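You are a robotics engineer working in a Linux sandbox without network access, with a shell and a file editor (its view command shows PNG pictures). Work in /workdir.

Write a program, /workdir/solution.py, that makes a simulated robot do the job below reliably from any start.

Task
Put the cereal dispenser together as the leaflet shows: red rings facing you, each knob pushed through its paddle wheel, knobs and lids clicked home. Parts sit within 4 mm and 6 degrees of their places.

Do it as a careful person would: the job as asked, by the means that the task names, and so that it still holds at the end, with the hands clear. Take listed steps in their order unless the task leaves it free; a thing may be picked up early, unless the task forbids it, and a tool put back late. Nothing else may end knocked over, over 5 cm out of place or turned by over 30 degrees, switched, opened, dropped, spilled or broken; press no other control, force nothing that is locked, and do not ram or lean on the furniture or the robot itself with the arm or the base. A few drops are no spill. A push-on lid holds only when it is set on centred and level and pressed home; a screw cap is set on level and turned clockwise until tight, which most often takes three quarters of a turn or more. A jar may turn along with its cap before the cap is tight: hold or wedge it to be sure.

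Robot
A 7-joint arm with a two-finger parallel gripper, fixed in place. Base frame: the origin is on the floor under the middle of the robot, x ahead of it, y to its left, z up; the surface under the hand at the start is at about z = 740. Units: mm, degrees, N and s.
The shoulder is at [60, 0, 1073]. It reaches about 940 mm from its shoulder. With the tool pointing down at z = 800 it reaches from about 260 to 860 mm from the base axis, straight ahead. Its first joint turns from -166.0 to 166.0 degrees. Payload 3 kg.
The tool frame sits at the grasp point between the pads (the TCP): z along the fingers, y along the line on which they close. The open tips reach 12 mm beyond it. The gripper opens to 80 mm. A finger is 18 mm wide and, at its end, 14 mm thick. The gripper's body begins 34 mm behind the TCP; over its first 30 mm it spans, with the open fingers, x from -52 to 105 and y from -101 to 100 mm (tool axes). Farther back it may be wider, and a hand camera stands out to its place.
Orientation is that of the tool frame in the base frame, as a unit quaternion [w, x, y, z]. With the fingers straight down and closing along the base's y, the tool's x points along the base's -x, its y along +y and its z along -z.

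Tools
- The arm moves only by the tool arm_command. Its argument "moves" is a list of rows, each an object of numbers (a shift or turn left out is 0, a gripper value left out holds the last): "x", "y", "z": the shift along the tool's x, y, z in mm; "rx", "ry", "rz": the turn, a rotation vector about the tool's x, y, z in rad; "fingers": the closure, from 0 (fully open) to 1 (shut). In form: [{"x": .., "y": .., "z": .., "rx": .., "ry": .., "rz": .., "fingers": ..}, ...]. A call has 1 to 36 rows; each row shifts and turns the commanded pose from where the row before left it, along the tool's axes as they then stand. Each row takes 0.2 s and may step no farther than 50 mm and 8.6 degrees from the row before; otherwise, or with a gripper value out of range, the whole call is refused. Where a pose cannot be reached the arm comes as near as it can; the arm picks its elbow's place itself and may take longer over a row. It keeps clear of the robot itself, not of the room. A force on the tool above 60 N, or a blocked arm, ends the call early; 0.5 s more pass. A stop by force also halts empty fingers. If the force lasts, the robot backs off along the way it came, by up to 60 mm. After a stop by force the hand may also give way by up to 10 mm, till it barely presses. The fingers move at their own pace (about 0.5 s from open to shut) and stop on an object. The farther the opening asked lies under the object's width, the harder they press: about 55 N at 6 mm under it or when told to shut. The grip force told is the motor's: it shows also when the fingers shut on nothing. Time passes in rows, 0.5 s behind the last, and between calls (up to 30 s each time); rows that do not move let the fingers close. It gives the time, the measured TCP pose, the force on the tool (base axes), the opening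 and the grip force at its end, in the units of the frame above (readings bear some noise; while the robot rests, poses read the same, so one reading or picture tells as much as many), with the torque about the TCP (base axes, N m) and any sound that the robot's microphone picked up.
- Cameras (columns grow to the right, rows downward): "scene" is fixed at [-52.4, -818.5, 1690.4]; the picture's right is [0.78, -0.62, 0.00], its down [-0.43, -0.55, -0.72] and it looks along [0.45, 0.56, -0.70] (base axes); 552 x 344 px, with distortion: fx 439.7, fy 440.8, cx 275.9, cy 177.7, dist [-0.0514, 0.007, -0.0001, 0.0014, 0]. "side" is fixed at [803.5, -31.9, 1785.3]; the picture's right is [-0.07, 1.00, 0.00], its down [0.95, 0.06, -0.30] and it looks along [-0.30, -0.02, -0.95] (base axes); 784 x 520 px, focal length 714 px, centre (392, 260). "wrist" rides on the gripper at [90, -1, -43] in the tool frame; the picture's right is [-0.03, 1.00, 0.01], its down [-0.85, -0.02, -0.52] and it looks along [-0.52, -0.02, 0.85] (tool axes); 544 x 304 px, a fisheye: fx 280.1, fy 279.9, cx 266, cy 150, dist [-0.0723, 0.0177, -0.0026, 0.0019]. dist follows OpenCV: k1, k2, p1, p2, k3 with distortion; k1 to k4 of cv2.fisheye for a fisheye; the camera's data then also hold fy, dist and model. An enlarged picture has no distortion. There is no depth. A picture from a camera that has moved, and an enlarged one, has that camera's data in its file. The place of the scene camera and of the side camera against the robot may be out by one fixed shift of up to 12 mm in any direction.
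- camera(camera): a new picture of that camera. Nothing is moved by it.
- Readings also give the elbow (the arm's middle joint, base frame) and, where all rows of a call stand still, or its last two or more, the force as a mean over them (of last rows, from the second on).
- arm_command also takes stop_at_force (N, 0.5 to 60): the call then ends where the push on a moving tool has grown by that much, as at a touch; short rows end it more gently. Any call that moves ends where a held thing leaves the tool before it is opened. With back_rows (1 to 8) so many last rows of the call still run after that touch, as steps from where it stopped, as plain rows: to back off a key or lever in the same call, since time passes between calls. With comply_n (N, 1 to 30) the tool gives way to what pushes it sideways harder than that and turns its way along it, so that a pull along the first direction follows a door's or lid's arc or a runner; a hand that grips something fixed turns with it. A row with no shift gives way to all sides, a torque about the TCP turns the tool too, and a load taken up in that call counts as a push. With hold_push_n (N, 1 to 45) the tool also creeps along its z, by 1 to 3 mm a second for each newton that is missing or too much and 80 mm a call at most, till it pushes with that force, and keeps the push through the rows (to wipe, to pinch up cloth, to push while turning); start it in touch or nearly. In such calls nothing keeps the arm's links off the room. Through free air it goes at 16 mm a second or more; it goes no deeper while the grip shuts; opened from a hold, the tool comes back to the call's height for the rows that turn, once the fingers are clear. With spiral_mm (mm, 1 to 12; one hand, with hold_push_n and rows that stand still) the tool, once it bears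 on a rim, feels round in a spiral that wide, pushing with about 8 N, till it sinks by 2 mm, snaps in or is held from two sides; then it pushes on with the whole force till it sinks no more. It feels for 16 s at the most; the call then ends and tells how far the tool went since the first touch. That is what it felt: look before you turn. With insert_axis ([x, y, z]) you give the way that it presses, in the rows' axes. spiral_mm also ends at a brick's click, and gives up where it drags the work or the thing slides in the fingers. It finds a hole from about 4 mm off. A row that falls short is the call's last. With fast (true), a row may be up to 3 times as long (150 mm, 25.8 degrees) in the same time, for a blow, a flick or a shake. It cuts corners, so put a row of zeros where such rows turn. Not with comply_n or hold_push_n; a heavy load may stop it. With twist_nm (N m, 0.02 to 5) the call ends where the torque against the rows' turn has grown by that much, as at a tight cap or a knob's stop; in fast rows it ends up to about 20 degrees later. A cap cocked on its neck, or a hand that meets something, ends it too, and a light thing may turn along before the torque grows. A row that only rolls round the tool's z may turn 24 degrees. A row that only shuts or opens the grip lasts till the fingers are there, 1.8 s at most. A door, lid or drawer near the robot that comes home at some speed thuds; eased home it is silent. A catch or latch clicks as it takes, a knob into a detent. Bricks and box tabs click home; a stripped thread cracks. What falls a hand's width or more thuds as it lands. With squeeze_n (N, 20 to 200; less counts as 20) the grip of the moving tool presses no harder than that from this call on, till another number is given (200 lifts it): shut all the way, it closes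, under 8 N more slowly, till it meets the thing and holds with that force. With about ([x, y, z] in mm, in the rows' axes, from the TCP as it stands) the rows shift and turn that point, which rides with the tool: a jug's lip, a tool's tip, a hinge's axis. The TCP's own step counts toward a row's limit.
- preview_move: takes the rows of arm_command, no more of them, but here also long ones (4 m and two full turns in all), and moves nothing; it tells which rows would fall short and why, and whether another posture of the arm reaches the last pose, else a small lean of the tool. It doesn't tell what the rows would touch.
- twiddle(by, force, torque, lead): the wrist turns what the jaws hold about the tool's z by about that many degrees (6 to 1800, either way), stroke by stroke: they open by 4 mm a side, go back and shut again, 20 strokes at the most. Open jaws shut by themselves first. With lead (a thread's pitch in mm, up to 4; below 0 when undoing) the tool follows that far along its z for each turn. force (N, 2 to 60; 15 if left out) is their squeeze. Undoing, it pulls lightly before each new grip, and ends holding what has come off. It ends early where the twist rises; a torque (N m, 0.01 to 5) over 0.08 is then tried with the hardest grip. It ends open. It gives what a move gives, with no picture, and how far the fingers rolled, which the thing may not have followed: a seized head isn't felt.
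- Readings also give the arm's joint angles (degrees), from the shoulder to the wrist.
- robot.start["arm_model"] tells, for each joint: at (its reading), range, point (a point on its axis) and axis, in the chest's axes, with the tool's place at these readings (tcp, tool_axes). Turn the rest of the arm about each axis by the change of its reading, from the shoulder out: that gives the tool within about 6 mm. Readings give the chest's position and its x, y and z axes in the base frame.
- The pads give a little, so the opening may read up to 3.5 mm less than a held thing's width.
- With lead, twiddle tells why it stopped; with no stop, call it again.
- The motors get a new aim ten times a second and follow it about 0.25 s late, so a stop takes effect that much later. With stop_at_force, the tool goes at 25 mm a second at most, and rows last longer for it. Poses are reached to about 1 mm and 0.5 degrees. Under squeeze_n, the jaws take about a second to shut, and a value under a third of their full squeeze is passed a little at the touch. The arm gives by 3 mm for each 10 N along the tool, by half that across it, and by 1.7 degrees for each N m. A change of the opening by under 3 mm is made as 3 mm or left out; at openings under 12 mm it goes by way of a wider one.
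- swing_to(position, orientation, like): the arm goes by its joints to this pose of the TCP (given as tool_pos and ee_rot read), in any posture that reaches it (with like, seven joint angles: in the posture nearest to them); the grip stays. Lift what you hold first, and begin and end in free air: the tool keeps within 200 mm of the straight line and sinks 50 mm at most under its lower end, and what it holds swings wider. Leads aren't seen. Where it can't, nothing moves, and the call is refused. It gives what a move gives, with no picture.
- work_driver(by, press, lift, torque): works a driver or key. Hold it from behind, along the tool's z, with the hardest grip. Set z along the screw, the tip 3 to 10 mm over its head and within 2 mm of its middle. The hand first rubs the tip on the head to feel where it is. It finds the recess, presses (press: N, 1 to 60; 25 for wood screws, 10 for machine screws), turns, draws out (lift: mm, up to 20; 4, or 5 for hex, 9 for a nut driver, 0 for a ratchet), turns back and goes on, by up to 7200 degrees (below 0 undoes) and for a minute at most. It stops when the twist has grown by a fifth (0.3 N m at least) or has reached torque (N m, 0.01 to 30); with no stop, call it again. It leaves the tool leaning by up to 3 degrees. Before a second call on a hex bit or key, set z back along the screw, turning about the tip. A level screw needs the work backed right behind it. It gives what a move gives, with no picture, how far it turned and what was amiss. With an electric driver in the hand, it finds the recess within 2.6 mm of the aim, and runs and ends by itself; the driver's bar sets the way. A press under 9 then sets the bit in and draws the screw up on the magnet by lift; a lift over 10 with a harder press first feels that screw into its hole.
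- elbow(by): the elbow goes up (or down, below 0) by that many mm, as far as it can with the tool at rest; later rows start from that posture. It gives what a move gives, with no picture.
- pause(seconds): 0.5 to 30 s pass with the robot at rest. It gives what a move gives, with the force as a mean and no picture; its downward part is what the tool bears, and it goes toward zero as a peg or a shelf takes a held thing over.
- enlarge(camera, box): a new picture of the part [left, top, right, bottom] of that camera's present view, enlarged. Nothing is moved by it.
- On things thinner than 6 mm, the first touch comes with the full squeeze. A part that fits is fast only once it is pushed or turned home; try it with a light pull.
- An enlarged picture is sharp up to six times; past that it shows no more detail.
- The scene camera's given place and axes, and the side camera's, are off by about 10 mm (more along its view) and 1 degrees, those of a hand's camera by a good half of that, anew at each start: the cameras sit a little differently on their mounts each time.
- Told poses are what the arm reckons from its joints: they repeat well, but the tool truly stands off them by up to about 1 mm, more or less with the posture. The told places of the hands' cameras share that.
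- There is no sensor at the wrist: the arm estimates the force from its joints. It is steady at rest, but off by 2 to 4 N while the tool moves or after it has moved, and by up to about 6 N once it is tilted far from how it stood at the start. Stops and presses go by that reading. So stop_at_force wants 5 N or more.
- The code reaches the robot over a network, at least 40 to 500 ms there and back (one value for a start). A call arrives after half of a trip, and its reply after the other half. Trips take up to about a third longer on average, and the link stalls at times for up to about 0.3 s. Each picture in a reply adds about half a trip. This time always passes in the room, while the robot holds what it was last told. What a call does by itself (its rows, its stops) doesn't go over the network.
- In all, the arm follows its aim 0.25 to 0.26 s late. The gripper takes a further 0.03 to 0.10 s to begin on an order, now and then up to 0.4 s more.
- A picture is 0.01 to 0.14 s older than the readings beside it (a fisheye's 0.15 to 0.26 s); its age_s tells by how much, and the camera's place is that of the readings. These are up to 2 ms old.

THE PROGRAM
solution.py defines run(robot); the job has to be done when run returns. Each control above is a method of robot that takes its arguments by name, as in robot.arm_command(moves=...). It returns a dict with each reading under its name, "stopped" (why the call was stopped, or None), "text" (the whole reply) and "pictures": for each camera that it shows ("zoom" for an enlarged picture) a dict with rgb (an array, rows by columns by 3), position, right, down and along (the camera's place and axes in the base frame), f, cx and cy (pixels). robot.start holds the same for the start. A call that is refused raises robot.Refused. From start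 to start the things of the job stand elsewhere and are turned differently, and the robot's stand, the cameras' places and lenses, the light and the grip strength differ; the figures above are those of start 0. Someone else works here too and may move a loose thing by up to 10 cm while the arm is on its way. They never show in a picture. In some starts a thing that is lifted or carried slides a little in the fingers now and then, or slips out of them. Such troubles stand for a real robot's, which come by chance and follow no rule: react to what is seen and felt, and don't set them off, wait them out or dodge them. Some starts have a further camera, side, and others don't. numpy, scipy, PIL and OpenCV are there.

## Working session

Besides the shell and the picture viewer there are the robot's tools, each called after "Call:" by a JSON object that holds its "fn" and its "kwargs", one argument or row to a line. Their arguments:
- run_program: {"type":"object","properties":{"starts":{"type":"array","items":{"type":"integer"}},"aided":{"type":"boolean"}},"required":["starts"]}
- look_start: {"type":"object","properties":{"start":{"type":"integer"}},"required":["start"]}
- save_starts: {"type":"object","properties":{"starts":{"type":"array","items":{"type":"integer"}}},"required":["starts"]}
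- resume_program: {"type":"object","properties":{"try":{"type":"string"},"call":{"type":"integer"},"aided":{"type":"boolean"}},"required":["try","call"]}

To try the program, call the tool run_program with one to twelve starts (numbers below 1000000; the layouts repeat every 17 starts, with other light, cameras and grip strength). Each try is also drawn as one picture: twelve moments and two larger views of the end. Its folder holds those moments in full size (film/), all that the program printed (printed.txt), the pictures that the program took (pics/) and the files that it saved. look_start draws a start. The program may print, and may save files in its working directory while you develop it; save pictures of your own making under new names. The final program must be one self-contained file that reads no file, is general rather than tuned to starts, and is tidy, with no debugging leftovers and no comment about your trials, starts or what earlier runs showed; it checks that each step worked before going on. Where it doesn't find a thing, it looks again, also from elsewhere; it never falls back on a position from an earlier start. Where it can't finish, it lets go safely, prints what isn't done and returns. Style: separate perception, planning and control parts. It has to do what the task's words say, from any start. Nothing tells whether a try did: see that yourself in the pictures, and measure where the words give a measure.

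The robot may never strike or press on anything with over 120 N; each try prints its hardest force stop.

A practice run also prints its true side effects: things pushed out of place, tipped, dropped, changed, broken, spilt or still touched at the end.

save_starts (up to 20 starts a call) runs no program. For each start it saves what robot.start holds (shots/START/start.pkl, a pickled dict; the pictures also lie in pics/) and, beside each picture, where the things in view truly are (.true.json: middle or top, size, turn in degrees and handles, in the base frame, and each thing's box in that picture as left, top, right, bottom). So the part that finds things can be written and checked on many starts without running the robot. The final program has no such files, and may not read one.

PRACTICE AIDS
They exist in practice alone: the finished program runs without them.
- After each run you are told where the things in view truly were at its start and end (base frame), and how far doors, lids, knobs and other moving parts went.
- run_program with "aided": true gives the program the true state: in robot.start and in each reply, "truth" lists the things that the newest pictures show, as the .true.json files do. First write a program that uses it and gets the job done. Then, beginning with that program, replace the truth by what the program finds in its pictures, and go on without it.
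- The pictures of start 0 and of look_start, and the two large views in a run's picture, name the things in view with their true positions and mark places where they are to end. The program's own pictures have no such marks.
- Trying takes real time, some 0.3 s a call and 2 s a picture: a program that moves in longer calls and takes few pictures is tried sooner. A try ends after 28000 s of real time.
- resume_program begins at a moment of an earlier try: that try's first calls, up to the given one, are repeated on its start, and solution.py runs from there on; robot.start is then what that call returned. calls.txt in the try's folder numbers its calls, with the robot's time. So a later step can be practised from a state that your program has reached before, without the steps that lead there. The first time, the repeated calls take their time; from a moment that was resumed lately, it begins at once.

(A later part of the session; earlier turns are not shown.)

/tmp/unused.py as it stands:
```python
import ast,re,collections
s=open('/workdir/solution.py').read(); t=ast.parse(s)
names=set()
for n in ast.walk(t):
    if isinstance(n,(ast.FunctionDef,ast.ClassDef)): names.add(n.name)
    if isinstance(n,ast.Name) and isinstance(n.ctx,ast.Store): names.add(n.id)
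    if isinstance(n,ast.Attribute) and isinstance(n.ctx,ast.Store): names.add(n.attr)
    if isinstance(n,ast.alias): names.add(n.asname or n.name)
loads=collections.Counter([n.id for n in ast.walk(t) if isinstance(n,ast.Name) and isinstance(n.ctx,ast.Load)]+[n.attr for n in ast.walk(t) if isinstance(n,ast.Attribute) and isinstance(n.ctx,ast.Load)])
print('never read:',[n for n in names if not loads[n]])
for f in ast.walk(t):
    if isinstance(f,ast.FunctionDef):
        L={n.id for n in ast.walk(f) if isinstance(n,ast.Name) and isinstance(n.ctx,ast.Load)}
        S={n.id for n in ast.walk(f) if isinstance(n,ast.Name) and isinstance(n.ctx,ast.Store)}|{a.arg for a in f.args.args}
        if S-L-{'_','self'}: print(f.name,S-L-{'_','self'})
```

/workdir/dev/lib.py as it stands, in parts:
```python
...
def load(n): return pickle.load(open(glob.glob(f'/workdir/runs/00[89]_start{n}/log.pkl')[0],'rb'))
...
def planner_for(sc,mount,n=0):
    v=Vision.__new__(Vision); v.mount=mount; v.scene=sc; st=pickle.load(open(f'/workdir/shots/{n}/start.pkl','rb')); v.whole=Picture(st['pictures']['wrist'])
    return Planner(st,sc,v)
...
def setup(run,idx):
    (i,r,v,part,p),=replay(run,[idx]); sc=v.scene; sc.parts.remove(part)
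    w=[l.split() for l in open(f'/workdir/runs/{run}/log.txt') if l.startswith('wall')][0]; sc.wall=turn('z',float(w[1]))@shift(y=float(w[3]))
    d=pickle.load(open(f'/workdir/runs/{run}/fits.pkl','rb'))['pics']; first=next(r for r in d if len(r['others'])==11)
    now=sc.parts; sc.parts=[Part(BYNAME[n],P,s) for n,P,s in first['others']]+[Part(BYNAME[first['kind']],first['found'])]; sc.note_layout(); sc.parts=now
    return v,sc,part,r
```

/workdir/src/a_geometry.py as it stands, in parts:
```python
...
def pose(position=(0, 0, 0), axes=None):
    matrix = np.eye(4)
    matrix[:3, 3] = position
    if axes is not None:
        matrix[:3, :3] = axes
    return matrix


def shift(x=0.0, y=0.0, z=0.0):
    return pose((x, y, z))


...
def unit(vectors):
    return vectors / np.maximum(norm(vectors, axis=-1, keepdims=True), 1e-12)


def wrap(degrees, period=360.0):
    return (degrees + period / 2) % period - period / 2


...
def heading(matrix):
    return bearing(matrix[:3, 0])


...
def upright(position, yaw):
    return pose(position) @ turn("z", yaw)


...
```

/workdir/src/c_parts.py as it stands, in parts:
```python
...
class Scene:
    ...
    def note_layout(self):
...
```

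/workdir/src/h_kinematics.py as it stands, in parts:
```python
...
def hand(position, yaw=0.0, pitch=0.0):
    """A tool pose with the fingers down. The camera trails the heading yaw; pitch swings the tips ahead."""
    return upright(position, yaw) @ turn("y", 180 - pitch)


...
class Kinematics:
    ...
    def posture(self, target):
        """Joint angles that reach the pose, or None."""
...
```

```bash
cd /workdir; cp -r src old/src_071; grep 'hopper sup' runs/071_start241/log.txt | tail -1; grep '^wall\|preview' runs/071_start241/log.txt | head -5; cat > /tmp/t.py <<'EOF'
exec(open('/workdir/dev/lib.py').read())
run='071_start241'
d=pickle.load(open(f'/workdir/runs/{run}/fits.pkl','rb'))['pics']; i=max(k for k,r in enumerate(d) if r['kind']=='hopper' and r['found'][0,3]>900)
v,sc,h,r=setup(run,i); sc.parts.append(h); sc.note_layout(); pl=planner_for(sc,v.mount,3); print(i,h.pose[:3,3],heading(h.pose),sc.scale,pl.kinematics.low,pl.kinematics.high)
out=unit((h.pose[:3,3]-(60,0,0))*(1,1,0)); H=upright(h.pose[:3,3],wrap(heading(h.pose),90))
def slack(T):
    for s in range(40,-60,-3):
        if pl.kinematics.posture(pose(s*out)@T) is not None: return s
for x,z,p in ((-14,125,45),(-21,130,43),(-14,131,58),(-28,131,30),(-10,131,65)):
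    T=H@hand(np.array((x,-41.4,z))*sc.scale,0,p); print((x,z,p),slack(T),slack(shift(z=45)@T))
for p in (30,45,55,65):
    T=H@hand(np.array((-22,-22,132))*sc.scale,25,p); print('hook',p,slack(T))
EOF
python3 /tmp/t.py
```

```text
    o169 hopper sup 0.63 [ 0. -0.  0.  0.  0. -0.] at [930.7 410.4 740.9] 90.2
wall -8.3 robot 679
169 [930.7  410.44 740.94] 90.21948628211591 1.0132997610913645 [-159.  -62.  -55.   36. -159.  -28. -204.] [159.  94.  55. 169. 159. 174. 114.]
(-14, 125, 45) -23 -17
(-21, 130, 43) -20 -14
(-14, 131, 58) -14 -8
(-28, 131, 30) -32 -29
(-10, 131, 65) -17 -8
hook 30 -38
hook 45 -17
hook 55 -14
hook 65 -17
```

```bash
cd /workdir && cat build.sh && wc -l src/*.py && awk 'length>120' src/*.py | head && (python /tmp/unused.py 2>&1 | head -20); cat dev/tail.py | head -120
```

```text
#!/bin/sh
cd /workdir
if [ "$1" = final ]; then cat src/*.py > solution.py; else cat src/*.py dev/tail.py $1 > solution.py; fi
python -c "import solution" && wc -l solution.py
    93 src/a_geometry.py
   101 src/b_shape.py
   279 src/c_parts.py
    89 src/d_picture.py
    88 src/e_fit.py
   115 src/f_search.py
   213 src/g_vision.py
    74 src/h_kinematics.py
   350 src/i_planner.py
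    89 src/k_arm.py
   251 src/l_handler.py
   289 src/m_job.py
  2031 total
never read: ['__post_init__', '_', '_JOB', '__getattr__']
_si {'PATIENCE'}


# ---- development logging (not part of the final program)
import pickle, time, traceback, sys
np.set_printoptions(precision=1, suppress=True, linewidth=200)
_L=[]; _PICS=[]; _JOB=[None]
def _log(*a): _L.append(' '.join(str(x) for x in a))
def _where():
    f=sys._getframe(2); n=[]
    while f:
        if isinstance(f.f_locals.get('self'),(Job,Handler)) and f.f_code.co_name not in('assemble','go','expect','<listcomp>','<genexpr>','_inst'): n.append(f.f_code.co_name)
        f=f.f_back
    return '/'.join(n[:2][::-1])
class _Robot:
    def __init__(s,r): s.r=r; s.start=r.start; s.Refused=r.Refused; s.n=0; s.q=None; s.truth=None
    def __getattr__(s,name):
        def call(**k):
            try: r=getattr(s.r,name)(**k); s.n+=1
            except s.Refused as e:
                _log('!! REFUSED',name,{a:np.round(b,2) for a,b in k.items() if a!='moves'},e,'from',s.q); raise
            s.q=r.get('joint angles',s.q)
            if r.get('pictures'): s.truth=r.get('truth')
            if name=='preview_move' and 'short' in r['text']: _log('   preview',r['text'][:150])
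            if 'tool_pos' in r:
                extra=[l for l in r['text'].split('\n') if l and not l.startswith(('time','tool_pos','ee_rot','contact_f','torque','width','finger_f','joint','elbow','chest','mean','stops so'))]
                if name!='pause' or extra or norm(r['contact_force'])>5:
                    _log(f"  {s.n} t{r['time']:.0f} {_where()} {name[:5]}",' '.join(f'{a[:4]}{b:.0f}' for a,b in k.items() if a not in('moves','position','orientation','like','seconds','insert_axis')),r['tool_pos'],'F',r['contact_force'],'w',r['width'],(f'q3={s.q[2]:.0f}' if abs(s.q[2])>15 else ''),' | '.join(e[:75] for e in extra))
            return r
        return call
_measure=Vision.measure
def _m(self,part,pictures,spread,frame=None):
    sup,found=_measure(self,part,pictures,spread,frame)
    if len(pictures)<=2 and not (sys._getframe(1).f_code.co_name=='track_held' and (spread is GRIPPED or spread is TWIRLED) and len(sys._getframe(1).f_locals['fits'])<12) and sys._getframe(1).f_code.co_name not in('track_stand','identify','candidates'):
      for p in pictures:
        cam=p.tool@self.mount; im=p.rgb[...,::-1].copy()
        for P,col in ((part.pose,(0,0,255)),(found,(0,255,255))):
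            pl=self.scene.sized(inv(cam)@P); pts,_=Sight(p,part.kind.shape,None,self.scene.in_the_way(part,cam)).visible(pl,8*norm(pl[:3,3])/p.focal)
            for u in p.project(carry(pl,pts)): cv2.circle(im,tuple(np.rint(u*16).astype(int).tolist()),12,col,-1,cv2.LINE_AA,4)
        i=len(_PICS); fr=part.pose if frame is None else frame
        cv2.putText(im,f'{i} {part.kind.name} {sup:.2f}',(5,20),0,.7,(0,255,255),2); cv2.imwrite(f'o{i:03d}.jpg',im)
        sc=self.scene
        _PICS.append(dict(data={k:v for k,v in p.data.items() if k!='rgb'},png=cv2.imencode('.png',p.rgb)[1],tool=p.tool,fingers=p.fingers,mount=self.mount,kind=part.kind.name,pose=part.pose,found=found,spread=spread,frame=frame,sup=sup,where=_where(),scale=sc.scale,table=sc.table,others=[(o.kind.name,o.pose,o.side) for o in sc.parts if o is not part],truth=self.robot.truth,held=part is sc.held))
      _log(f'    o{i} {part.kind.name}{"*" if part is sc.held else ""} sup {sup:.2f}',step_between(fr,found@inv(p.tool@sc.in_hand if part is sc.held else part.pose)@fr),'at',found[:3,3],f'{heading(found):.1f}')
    return sup,found
Vision.measure=_m
_identify=Vision.identify
def _id(self,part,pictures):
    before=part.pose; ok=_identify(self,part,pictures); lie,fr=self.scene.lie_of(part)
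    if pictures: self.measure(part,pictures,(.01,.01,0,0,0,0)); _PICS[-1]['before']=before
    _log('   id',part.kind.name,ok,'lie',part.kind.lies.index(lie),f'lean {lean(fr):.0f} floor {fr[2,3]-self.scene.table:.0f}'); return ok
Vision.identify=_id
_install=Job.install
def _inst(self,kind,side):
    _log('==',kind.name,side)
    return _install(self,kind,side)
Job.install=_inst
_te=table_end
def table_end(v,m):
    F=_te(v,m); _log('wall',round(heading(F),1),'robot',round(-inv(F)[1,3])); return F
_init=Setback.__init__
def _si(self,*a):
    _init(self,*a); _log('!! SETBACK',_where(),a[0])
    global PATIENCE
    if sum('not found' in l for l in _L)>=2: PATIENCE=0
Setback.__init__=_si
_run=run
def run(robot):
    t=time.process_time()
    robot=_Robot(robot)
    try: _run(robot)
    except Exception: _log(traceback.format_exc()); print(traceback.format_exc()[-90:])
    finally:
        _log('cpu',time.process_time()-t); open('log.txt','w').write('\n'.join(_L)+'\n')
        w=robot.start['pictures']['wrist']; pickle.dump(dict(pics=_PICS,whole=w),open('fits.pkl','wb'))
```

```bash
cd /workdir && cat src/m_job.py
```

```text
# ======================================================================================================
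# The job
# ======================================================================================================

PATIENCE = 7  # setbacks at one step after which the job is given up


class Job:
    def __init__(self, robot):
        self.arm, self.scene = Arm(robot), Scene()
        self.vision = Vision(robot, self.arm, self.scene)
        self.planner = Planner(robot.start, self.scene, self.vision)
        self.handler = Handler(self.arm, self.scene, self.vision, self.planner)
        self.troubles = Setback, robot.Refused
        self.stand = None

    # ------------------------------------------------------------------------------------------ finding

    def survey(self, spots, yaw=0.0):
        """Whole pictures of these spots on the table."""
        self.arm.set_fingers(14)
        return [self.vision.snap() for x, y in spots if self.handler.look_at(np.array([x, y, self.scene.table]), yaw)]

    def survey_along_wall(self):
        """Whole pictures from close to the wall, from where a pale part beside it shows against the table."""
        wall = self.scene.wall
        spots = carry(wall, [(inv(wall)[0, 3] + ahead, -150, 0) for ahead in (520, 700, 880)])
        return [self.vision.snap() for spot in spots if self.handler.look_at(spot, heading(wall) - bearing(spot))]

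    def find_stand(self):
        for reach in (520, 640, 420):
            pictures = self.survey([(reach, y) for y in (-180, 60, 300)])
            of_fingers = [self.vision.snap_fingers()]
            self.arm.set_fingers(60)
            of_fingers.append(self.vision.snap_fingers())
            self.arm.set_fingers(80)
            stand = Part(STAND, plan_matches(self.vision.views(pictures), STAND, STAND.lies[0], self.scene, 1)[0][1], 0)
            for yaw, slant, height in ((-55, 40, 290), (0, 42, 330), (75, 30, 320), (170, 22, 350)):
                if self.handler.look_at(carry(stand.pose, (0, 0, 58)), yaw, slant, height):
                    pictures.append(self.vision.snap_part(stand))
            if self.vision.calibrate(stand, pictures, of_fingers):
                self.stand = stand
                self.scene.parts.append(stand)
                self.scene.bound([carry(stand.pose, circle(450, 0))])
                return
        raise Setback("the stand was not found")

    def find_stand_again(self):
        self.arm.set_fingers(80)
        if not any(self.handler.look_at(self.scene.middle(self.stand), yaw, 35) and self.vision.track_stand(self.stand)
                   for yaw in (0, 50, -50)):
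            raise Setback("the stand was not found")

    def find_parts(self):
        """Looks for the loose parts where they were last, then searches the table until none is missing."""
        scene = self.scene
        known = [part for part in scene.parts if part.side is None]
        scene.parts = [part for part in scene.parts if part.side is not None]
        last_seen = [part.pose[:2, 3] for part in known if not self.adopt(replace(part))]
        spots = np.array([(150, 380), (0, 320), (-170, 300), (-170, 0), (-170, -260), (0, -240)])
        for yaw, wider in ((0, 1.0), (30, 1.3), (-30, 0.7)):
            if not scene.missing():
                break
            pictures = self.survey([*last_seen, *self.stand.pose[:2, 3] + wider * spots], yaw)
            if len(scene.parts) == 1:
                scene.wall = table_end(self.vision.views(pictures), self.stand.pose[:3, 3])
            elif HOPPER in scene.missing():
                pictures += self.survey_along_wall()
            for kind in sorted(scene.missing(), key=lambda kind: -np.ptp(kind.bulk[:, 2])):
                for part in self.vision.candidates(kind, pictures, fallen=bool(known or yaw))[:5]:
                    self.adopt(part)
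        scene.note_layout()
        if scene.missing():
            raise Setback("not found: " + ", ".join(kind.name for kind in scene.missing()))

    def adopt(self, part):
        """Adds a thing to the known parts if a closer look shows that it is a missing one. Tells whether it did."""
        scene = self.scene
        wanted = part.kind in scene.missing() and scene.may_hold(part.kind, scene.middle(part))
        if wanted and self.confirm(part) and scene.may_hold(part.kind, scene.middle(part)):
            scene.parts.append(part)
        return part in scene.parts

    def confirm(self, part, again=True):
        """Looks at a loose part from two sides, and round a standing chute until its ring shows.

        If the part turns out to lie well off the middle of the pictures, they are taken again.
        """
        middle, top = self.scene.middle(part), self.scene.top(part) - self.scene.table
        looks = (self.vision.snap_part(part, 1.3) for yaw in (-55, 15, 100, -125, 170)
                 if self.handler.look_at(middle, yaw, 30, max(340, top + 220)))
        pictures = list(islice(looks, 2))
        if not (pictures and self.vision.identify(part, pictures)):
            return False
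        if again and norm(self.scene.middle(part) - middle) > 30:
            return self.confirm(part, again=False)
        if part.kind is CHUTE and lean(part.pose) < 45:
            return self.vision.face_ring(part, chain(pictures, looks))
        return True

    # ------------------------------------------------------------------------------------------ the steps

    def turn_stand(self):
        """Turns the stand's front toward the robot, above its neighbours and clear of what is behind it."""
        handler, stand = self.handler, self.stand
        plan = self.planner.plan_fitting([stand], stand.pose @ turn("z", 180))
        handler.expect(plan, "the stand cannot be reached")
        handler.pick(stand, plan[1])
        aloft = handler.origin @ shift(110, 0, 60)
        for yaw in (0, 180):
            handler.travel(aloft @ turn("z", yaw) @ inv(self.scene.in_hand))
        handler.put_down(handler.origin @ turn("z", 180))
        self.find_stand_again()

    def fit_tray(self, side, turned):
        """Sets the tray between the rails, half way in, and slides it home with the open fingers."""
        arm, handler, scene, stand = self.arm, self.handler, self.scene, self.stand
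        handler.travel(stand.pose @ shift(-130, 0, 150) @ turned @ handler.grip.tool)
        handler.sight(stand)
        goal = scene.seat(TRAY, side) @ shift(-50 * scene.scale) @ turned
        back, under_shelf = pose(-70 * stand.pose[:3, 0]), shift(z=56 * scene.scale) @ goal @ inv(scene.in_hand)
        handler.creep(back @ under_shelf)
        handler.creep(under_shelf)
        handler.expect(handler.set_in(goal, 7), "the crumb tray does not go between the rails")
        handler.release()
        handler.expect(arm.come_free(pose(30 * UP - 15 * stand.pose[:3, 0]) @ arm.aim), "the fingers caught the tray")
        arm.set_fingers(80)
        pusher = stand.pose @ hand((-64 * scene.scale - 11, 0, 16 * scene.scale + 19), 0, 20)
        handler.go(shift(z=25) @ back @ pusher)
        handler.creep(back @ pusher)
        arm.move(pose(2 * stand.pose[:3, 0]) @ pusher, pace=4, stop_at_force=7)
        went_home = gap(arm.pose, pusher)[0] < 9
        handler.go(pose(-26 * stand.pose[:3, 0] + 20 * UP) @ arm.aim)
        handler.expect(went_home, "the crumb tray does not slide home")

    def fit_chute(self, side, turned):
        self.handler.lower(self.handler.bring(side, turned), 20)
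        self.handler.release()

    def fit_wheel(self, side, turned):
        """A wheel that is let go high up may wedge, so it is evened down with a finger on each end."""
        arm, handler, scene = self.arm, self.handler, self.scene
        goal, drop = handler.bring(side, turned), handler.grip.drop
        aside = 0.025 * (goal @ handler.grip.tool - goal)[:2, 3]  # the free end, which could tip it, gets more play
        handler.lower(shift(*aside, drop) @ goal, 37 - drop)
        handler.go(shift(z=1) @ arm.aim)
        handler.release()
        if drop > 10:
            handler.back_off()
            arm.set_fingers(32 * scene.scale)
            pusher = scene.seat(WHEEL, side) @ hand((0, 0, 22.5 * scene.scale + 9), 90)
            handler.hover(pusher)
            arm.move(pusher, pace=3, stop_at_force=8)

    def fit_knob(self, side, turned):
        """The height of the tip is the least certain, so a knob that does not go in is tried higher and lower."""
        arm, handler, scene = self.arm, self.handler, self.scene
        goal = handler.bring(side, turned)
        ahead, length = goal[:3, 0], 50.4 * scene.scale
        handler.go(goal @ shift(-length - 20, 0, 45) @ inv(scene.in_hand))
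        for rise in (0.5, 3, -2):
            handler.hold_at(goal @ shift(-length - 12, 0, rise))
            outside = arm.aim
            if went_in := handler.slide_in(ahead, length + 12):
                handler.press_home(ahead, [11])
                handler.tap_home(ahead)
            if arm.clicked:
                handler.release()
                return
            handler.go(pose((outside[:3, 3] - arm.aim[:3, 3]) @ ahead * ahead) @ arm.aim, pace=4)
            handler.expect(not went_in, "the knob does not click home")
        raise Setback("the knob does not go through its wheel")

    def fit_hopper(self, side, turned):
        self.handler.lower(self.handler.bring(side, turned), 8)
        self.handler.release()

    def fit_lid(self, side, turned):
        handler = self.handler
        handler.lower(shift(z=2) @ handler.bring(side, turned), 7)
        handler.press_home(-UP, (20, 35, 50, 52, 52))
        handler.expect(self.arm.clicked, "the lid does not click home")
        handler.release()

    def rearrange(self, part, seat):
        """Turns a fallen part over, or moves it or a neighbour aside. Tells whether there was a way to."""
        handler, planner = self.handler, self.planner
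        on_handle = part.kind is LID and lean(part.pose) > 90
        on_wing = part.kind is KNOB and abs(lean(part.pose) - 90) < 25
        stroke = planner.plan_tipping(part) if on_handle else planner.plan_toppling(part) if on_wing else None
        if not (stroke or on_handle) and (move := planner.plan_making_room(part, seat)):
            (part, grip, turned), spot = move
            handler.pick(part, grip)
            handler.put_down(spot @ turned)
        elif stroke := stroke or planner.plan_dragging(part):
            handler.poke(part, stroke)
        else:
            return False
        self.arm.set_fingers(80)
        handler.expect(self.confirm(part), f"the {part.kind.name} is not where it was put")
        return True

    def fetch(self, kind, seat):
        """Takes up a part for that seat, and gives how it will be turned there. What is out of reach is sought anew."""
        loose = self.scene.of_kind(kind, [None])
        for _ in range(10):
            with suppress(OutOfReach):
                if plan := self.planner.plan_fitting(loose, seat):
                    self.handler.pick(*plan[:2])
                    return plan[2]
                if not any(self.rearrange(part, seat) for part in loose):
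                    break
        self.scene.parts = [part for part in self.scene.parts if part not in loose]
        raise Setback(f"the {kind.name} cannot be reached")

    def sits(self, part):
        """Looks from up to three sides whether a part is in its seat."""
        middle, height = self.scene.middle(part), self.scene.top(part) - self.scene.table + 220
        return any(self.handler.look_at(middle, yaw, 20, height) and self.vision.is_seated(part)
                   for yaw in (0, 60, -60))

    def install(self, kind, side):
        handler, scene = self.handler, self.scene
        clicks = kind in (KNOB, LID)
        for part, spin in product(scene.of_kind(kind, [None]), kind.spins[:1] if kind is CHUTE else kind.spins):
            if not clicks and max(gap(part.pose @ spin, scene.seat(kind, side))) < 3:
                part.pose, part.side = scene.seat(kind, side), side
                return
        turned = self.fetch(kind, scene.seat(kind, side) @ shift(-50 * (kind is TRAY)))
        part = scene.held
        {TRAY: self.fit_tray, CHUTE: self.fit_chute, WHEEL: self.fit_wheel, KNOB: self.fit_knob,
         HOPPER: self.fit_hopper, LID: self.fit_lid}[kind](side, turned)
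        part.pose, part.side = scene.seat(kind, side), side
        handler.back_off()
        handler.hover(self.arm.aim)
        self.arm.set_fingers(80)
        if not (clicks or self.vision.is_seated(part) or self.sits(part)):
            part.side = None
            raise Setback(f"the {kind.name} is not in its place")

    # ------------------------------------------------------------------------------------------ the whole

    def still_to_do(self):
        sides = {STAND: [0], TRAY: [0], KNOB: [1, -1], LID: [1, -1]}
        return [(kind, side) for kind in KINDS for side in sides.get(kind, [-1, 1])
                if not self.scene.of_kind(kind, [side])]

    def take_stock(self):
        """Finds the stand and the parts. A hopper that is no longer on its chute counts as loose again."""
        self.find_stand_again() if self.stand else self.find_stand()
        for hopper in self.scene.of_kind(HOPPER, [-1, 1]):
            if not self.scene.of_kind(LID, [hopper.side]) and not self.sits(hopper):
                hopper.side = None
        self.find_parts()

    def assemble(self):
        """Takes the leaflet's steps. After a setback it empties the hand, looks at everything again and goes on."""
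        setbacks = Counter()
        while self.still_to_do() and max(setbacks.values(), default=0) < PATIENCE:
            try:
                if setbacks:
                    self.handler.empty_hand()
                self.take_stock()
                if self.stand.pose[:2, 0] @ self.stand.pose[:2, 3] < 0:
                    self.turn_stand()
                for kind, side in self.still_to_do():
                    self.install(kind, side)
            except self.troubles as trouble:
                print(f"Setback: {trouble}.")
                setbacks[len(self.still_to_do())] += 1

    def finish(self):
        """Lets go, takes the hand clear of the work, and tells what is not done."""
        with suppress(*self.troubles):
            self.handler.empty_hand()
        with suppress(*self.troubles):
            if self.scene.held:
                self.handler.set_down_here()
            self.handler.travel(hand((380, 0, self.scene.table + 430)))
        left = [kind.name + ("", " (left)", " (right)")[side] for kind, side in self.still_to_do()]
        print("Not done: " + ", ".join(left) + "." if left else "The dispenser is put together.")


def run(robot):
    job = Job(robot)
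    try:
        job.assemble()
    finally:
        job.finish()
```

```bash
cd /workdir && cat src/c_parts.py
```

```text
# ======================================================================================================
# The parts, at the kit's nominal size. In each part's frame z is up and x points to the dispenser's back.
# ======================================================================================================

ALONG_X = turn("y", 90)
RING = shift(-28, 0, 47) @ turn("y", -90)
BRIGHT, DARK, PALE, RED, BLUE = (0.33, 0.33, 0.33), (-0.33, -0.33, -0.33), (0, -2.2, 3), (1, -1, 0), (-1, 0, 1)


def stand_shape():
    shape = Shape().loft(pillow(77.5, 125, 0, 16, 5.5)).loft(slab(50, 96, 103, 115, 8.3), shift(18.6))
    shape.loft(slab(10, 44.5, 16, 103, 2.5), shift(56.5), creases=False)
    for side in (-1, 1):
        shape.loft(pillow(55, 4, 14, 25, 2), shift(-10.5, side * 105.5))
        shape.mark(oblong(18.45, 18.45, 115), shift(2.55, side * 56))
    return shape


def tray_shape():
    """Its walls mirror the table, so only the rim counts."""
    shape = Shape().loft(slab(55, 100, 0, 17.5, 4.5)).without_edges()
    return shape.mark(oblong(54.6, 99.6, 17.5, 4)).mark(oblong(52.8, 97.8, 17.5, 2))


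def chute_shape():
    shape = Shape().loft(squares((28, 20), (28, 60))).mark(oblong(23.9, 23.9, 60))
    return shape.loft(squares((16, 0), (18, 2), (18, 20)), creases=False)


def wheel_shape():
    """Its paddles stand at any angle, so only the end discs count."""
    shape = Shape().loft(circles((21, -20), (21, 20)), ALONG_X).without_edges()
    for end in (ALONG_X, inv(ALONG_X)):
        shape.loft(circles((22.45, 20), (22.45, 23)), end).mark(circle(6.4, 23), end)
    return shape


def knob_shape():
    shaft = circles((6, 10.7), (6, 19.1), (3.95, 19.1), (3.95, 65.9), (1.9, 69.5))
    return Shape().loft(pillow(10.75, 20.75, -7.8, 7.8, 3.75)).loft(shaft, ALONG_X)


def hopper_shape():
    profile = squares((32.2, 0), (32.2, 7.5), (26.5, 7.5), (26.5, 38.5), (42.8, 58), (42.8, 135.4))
    return Shape().loft(profile, creases=False)


def lid_shape():
    plate = [oblong(half, half, z, 2) for half, z in ((44, 8), (44, 11.8), (41.9, 14))]
    shape = Shape().loft(plate, creases=False).loft(squares((37, 0), (39.5, 2.5), (39.5, 8)), creases=False)
    return shape.loft(circles((11.2, 14), (11.2, 32), (10.6, 33.4), (9.2, 34)), creases=False)


def finger_shape():
    """The pad and the tip of the finger on the tool's +y side, with the gripping face at y = 0."""
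    return Shape().loft(slab(8, 5, -5.8, 9.5), shift(-0.2, 4.9))


def finger_places(opening):
    return [turn("z", yaw) @ shift(y=opening / 2) for yaw in (0, 180)]


@dataclass(eq=False)
class Lie:
    """A way in which a part rests, and how it then looks from above."""
    place: np.ndarray  # the part's pose in a level frame on the table
    symmetry: int  # it looks the same after this turn about the vertical
    plan_height: float = 0  # the height over the table at which it shows its plan; a clear part shows none
    plan: list = ()  # rectangles: middle along x, half sizes, and 1, or -1 for the opposite tint
    steady: bool = True  # whether it can be put on the bare table that way


@dataclass(eq=False)
class Kind:
    name: str
    count: int
    shape: Shape
    boxes: list  # lowest and highest corner of each box that the part fills
    spins: list  # the turns after which its shape is the same
    tint: tuple  # weights of red, green and blue in which it stands out from the table; None for a mirror
    lies: list  # first the one in which it is laid out, then those into which it may fall
    clear: float = 0.45  # the least support of a fit that is believed
    stray: float = 150  # how far from the kit it may get
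    host: "Kind" = None  # what it is fitted to
    seat: tuple = (0, 0, 0)  # its origin in the host's frame, on the left side

    def __post_init__(self):
        self.bulk = np.concatenate([lattice(low, high, 20) for low, high in self.boxes])


def spins(about_z=360, about_x=360):
    return [turn("x", roll) @ turn("z", yaw) for roll in range(0, 360, about_x) for yaw in range(0, 360, about_z)]


ON_SIDE, UPSIDE_DOWN = turn("y", 90), turn("y", 180)
STAND = Kind("stand", 1, stand_shape(),
             [((-78, -125, 0), (78, 125, 16)), ((46, -45, 16), (67, 45, 103)), ((-32, -96, 103), (69, 96, 115)),
              ((-66, -110, 16), (45, -101, 25)), ((-66, 101, 16), (45, 110, 25)), ((-16, -74, 90), (21, 74, 103))],
             spins(), BLUE, [Lie(shift(), 360, 9, [(0, 77, 124, 1)])], clear=0.25)
TRAY = Kind("crumb tray", 1, tray_shape(), [((-55, -100, 0), (55, 100, 18))],
            spins(180), None, [Lie(shift(), 180, 16, [(0, 54, 99, 1)])], clear=0.25, host=STAND, seat=(-10, 0, 16))
CHUTE = Kind("chute", 2, chute_shape(), [((-28, -28, 20), (28, 28, 60)), ((-18, -18, 0), (18, 18, 20))],
             spins(90), BRIGHT,
             [Lie(shift(), 90, 60, [(0, 28.5, 28.5, 1), (0, 23.5, 23.5, -1)]),
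              Lie(shift(-35, 0, 14.8) @ turn("y", 61), 360, 48, [(0, 31, 28, 1), (17, 12, 24, -1)], steady=False),
              Lie(shift(-40, 0, 28) @ ON_SIDE, 360, 50, [(0, 20, 28, 1), (-30, 10, 18, 1)]),
              Lie(shift(z=60) @ UPSIDE_DOWN, 90, 40, [(0, 28.5, 28.5, 1)])],
             host=STAND, seat=(2.55, 56, 95))
WHEEL = Kind("paddle wheel", 2, wheel_shape(), [((-23, -22, -15), (23, 22, 15)), ((-23, -15, -22), (23, 15, 22))],
             spins(180, 30), RED,
             [Lie(shift(z=30), 180, 33, [(0, 24, 23, 1)], steady=False),
              Lie(shift(z=22.45), 180, 25, [(0, 24, 23, 1)], steady=False),
              Lie(shift(z=23) @ ON_SIDE, 90, 38, [(0, 22, 22, 1)])],
             clear=0.38, host=CHUTE, seat=(0, 0, 47))
KNOB = Kind("wing knob", 2, knob_shape(), [((-11, -21, -8), (11, 21, 8)), ((11, -5, -5), (70, 5, 5))],
            spins(about_x=180), DARK,
            [Lie(shift(z=7.8), 360, 8, [(0, 11.5, 21.5, 1), (41, 29, 4, -1)]),
             Lie(shift(z=21.9) @ turn("y", 16) @ turn("x", 90), 360, 22, [(0, 14, 8.5, 1)], steady=False),
             Lie(shift(z=10.75) @ turn("y", -90), 180, 11, [(0, 8.5, 21.5, 1)], steady=False)],
            clear=0.4, host=CHUTE, seat=(-47.1, 0, 47))
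HOPPER = Kind("hopper", 2, hopper_shape(), [((-43, -43, 45), (43, 43, 135)), ((-32, -32, 0), (32, 32, 45))],
              spins(90), PALE,
              [Lie(shift(), 90), Lie(shift(-96, 0, 42.8) @ ON_SIDE, 360), Lie(shift(z=135.4) @ UPSIDE_DOWN, 90)],
              clear=0.35, stray=290, host=CHUTE, seat=(0, 0, 52.5))
LID = Kind("lid", 2, lid_shape(), [((-44, -44, 0), (44, 44, 14)), ((-11, -11, 14), (11, 11, 34))],
           spins(90), DARK,
           [Lie(shift(), 90, 10, [(0, 44, 44, 1)]),
            Lie(shift(z=33.9) @ turn("y", 211.7), 360, 28, [(-5, 38.5, 44, 1)], steady=False),
            Lie(shift(z=34) @ UPSIDE_DOWN, 90, 25, [(0, 44, 44, 1)], steady=False)],
           clear=0.38, host=HOPPER, seat=(0, 0, 127.4))
KINDS = (STAND, TRAY, CHUTE, WHEEL, KNOB, HOPPER, LID)  # in the leaflet's order

FINGER = finger_shape()
FINGER_BULK = Shape().loft([oblong(half_x, half_y, z) + (0, y, 0) for half_x, half_y, y, z in
                            ((12, 12, 16, -40), (11, 11, 16, -22), (10, 8.5, 8, -6), (10, 8, 7.5, 11))])


@dataclass(eq=False)
class Part:
    kind: Kind
    pose: np.ndarray
    side: int = None  # once it belongs to the dispenser: 1 on the left, -1 on the right, 0 in the middle


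class Scene:
    """What is known of the work: the table's height, the kit's size and where its parts are."""

    def __init__(self):
        self.table = 740.0
        self.scale = 1.0
        self.parts = []
        self.wall = shift(y=2000)  # a frame on the table's left end, with y pointing into the wall there
        self.spread = np.zeros((1, 3))  # the lines that bound the robot and the kit as it was laid out
        self.spots = []  # level frames on the bare table where parts have lain
        self.held = None
        self.in_hand = None  # the held part's pose in the tool's frame

    def sized(self, matrix):
        return matrix @ np.diag([self.scale] * 3 + [1])

    def bulk(self, kind, place):
        return carry(self.sized(place), kind.bulk)

    def of_kind(self, kind, sides=(None, -1, 0, 1)):
        return [part for part in self.parts if part.kind is kind and part.side in sides]

    def middle(self, part):
        return self.bulk(part.kind, part.pose).mean(0)

    def top(self, part):
        return self.bulk(part.kind, part.pose)[:, 2].max()

    def lie_of(self, part):
        """The lie that the part is nearest to, and the level frame of that lie."""
        frames = [(lie, part.pose @ spin @ inv(pose(self.scale * lie.place[:3, 3], lie.place[:3, :3])))
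                  for lie, spin in product(part.kind.lies, part.kind.spins)]
        return min(frames, key=lambda entry: round(lean(entry[1])))

    def laid(self, lie, spot, yaw):
        """The pose of a part that lies at the spot: on the table, on the stand's foot or, if a knob, on a lid."""
        low, steps = np.array([[*spot[:2], self.table + 8]]), {STAND: 17, LID: 14 * (lie in KNOB.lies)}
        under = [steps[part.kind] for part in self.parts if part.kind in steps and self.distance_to(part, low)[0] == 0]
        floor = upright((*spot[:2], self.table + self.scale * max(under, default=0)), yaw)
        return floor @ pose(self.scale * lie.place[:3, 3], lie.place[:3, :3])

    def let_fall(self, part):
        """Lowers the part onto what is under it."""
        points = self.bulk(part.kind, part.pose)
        falls = np.linspace(0, points[:, 2].min() - self.table, 100)
        fall = next((fall for fall in falls if self.distance(points - fall * UP, part).min() == 0), falls[-1])
        part.pose = shift(z=-fall) @ part.pose

    def may_hold(self, kind, points):
        """Where a missing part of that kind can be: near the kit, and not in a loose part or in its like."""
        flat = np.reshape(points, (-1, 3))
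        free = [self.distance_to(part, flat) > (2 if kind is KNOB and part.kind is LID else 8) for part in self.parts
                if part.side is None or part.kind is kind and kind.count > 1]
        near = (self.overhang(flat) < kind.stray) & (self.wall_gap(flat) > 0)
        return np.all([near, *free], axis=0).reshape(points.shape[:-1])

    def can_be(self, part):
        """Whether a loose part's pose is possible: not sunk into the table, nor into the stand unless it goes there."""
        middle = self.middle(part)
        core = middle + 0.8 * (self.bulk(part.kind, part.pose) - middle)
        return (carry(self.sized(part.pose), part.kind.shape.triangles)[..., 2].min() > self.table - 6
                and (part.kind.host is STAND or self.distance_to(self.of_kind(STAND)[0], core).min() > 0))

    def missing(self):
        return [kind for kind in KINDS if len(self.of_kind(kind)) < kind.count]

    def host(self, kind, side):
        return self.of_kind(kind.host, (0, side))[0]

    def seat(self, kind, side):
        return self.host(kind, side).pose @ pose(self.scale * np.multiply(kind.seat, (1, side, 1)))

    def group(self, part):
        """The parts that move as one with it: the stand takes along what is fitted to it."""
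        return [other for other in self.parts if other.side is not None] if part.kind is STAND else [part]

    def move(self, part, place):
        change = place @ inv(part.pose)
        for member in self.group(part):
            member.pose = change @ member.pose

    def wall_gap(self, points):
        return -carry(inv(self.wall), points)[..., 1]

    def depth(self, place):
        """How far a place lies behind the foremost spot, which is close to the table's front edge."""
        return max(((place - spot)[:3, 3] @ self.wall[:3, 0] for spot in self.spots), default=np.inf)

    def behind_kit(self, place):
        """How far a place lies behind the hindmost spot, toward the leaflet and the back wall."""
        return min(((place - spot)[:3, 3] @ self.wall[:3, 0] for spot in self.spots), default=0.0)

    def note_layout(self):
        for part in [part for part in self.parts if part.side is None and self.behind_kit(part.pose) < 50]:
            if lean(part.pose) < 1 and part.pose[2, 3] < self.table + 11 and part.kind is not WHEEL:
                for spot in (part.pose @ shift(y=y) for y in ((0, -55, 55) if part.kind is TRAY else (0,))):
                    if self.off_spots(spot) > 30:
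                        self.spots.append(spot)
        self.bound([circle(150, 0), *(spot[None, :3, 3] for spot in self.spots),
                    *(self.bulk(part.kind, part.pose) for part in self.parts)])

    def off_spots(self, place):
        return min((norm(spot[:2, 3] - place[:2, 3]) for spot in self.spots), default=np.inf)

    def bound(self, clouds):
        self.spread = ConvexHull(np.concatenate(clouds)[:, :2]).equations

    def overhang(self, points):
        """How far the points reach out beyond the kit, to where the leaflet and other things stand."""
        return (points[:, :2] @ self.spread[:, :2].T + self.spread[:, 2]).max(1)

    def in_the_way(self, part, camera):
        """The shapes that may hide the part from the camera, each with its pose in the camera's frame."""
        eye, middle = camera[:3, 3], self.middle(part)
        line = np.linspace(eye, middle, 12)
        reach = self.scale * np.ptp(part.kind.bulk, axis=0).max()
        return [(other.kind.shape, self.sized(inv(camera) @ other.pose)) for other in self.parts
                if other is not part and self.distance_to(other, line).min() < reach]

    def distance_to(self, part, points):
        local = carry(inv(part.pose), points)
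        boxes = self.scale * np.array(part.kind.boxes)
        return np.min([norm(local - np.clip(local, low, high), axis=1) for low, high in boxes], axis=0)

    def room_for(self, part, place):
        """How far the part, at that pose, would be from the others and from the wall."""
        points = self.bulk(part.kind, place)
        return min(self.distance(points, part).min(), self.wall_gap(points).min())

    def distance(self, points, but=None):
        """Each point's distance from the nearest part."""
        distances = [self.distance_to(part, points) for part in self.parts if part is not but]
        return np.min([np.full(len(points), np.inf), *distances], axis=0)
```

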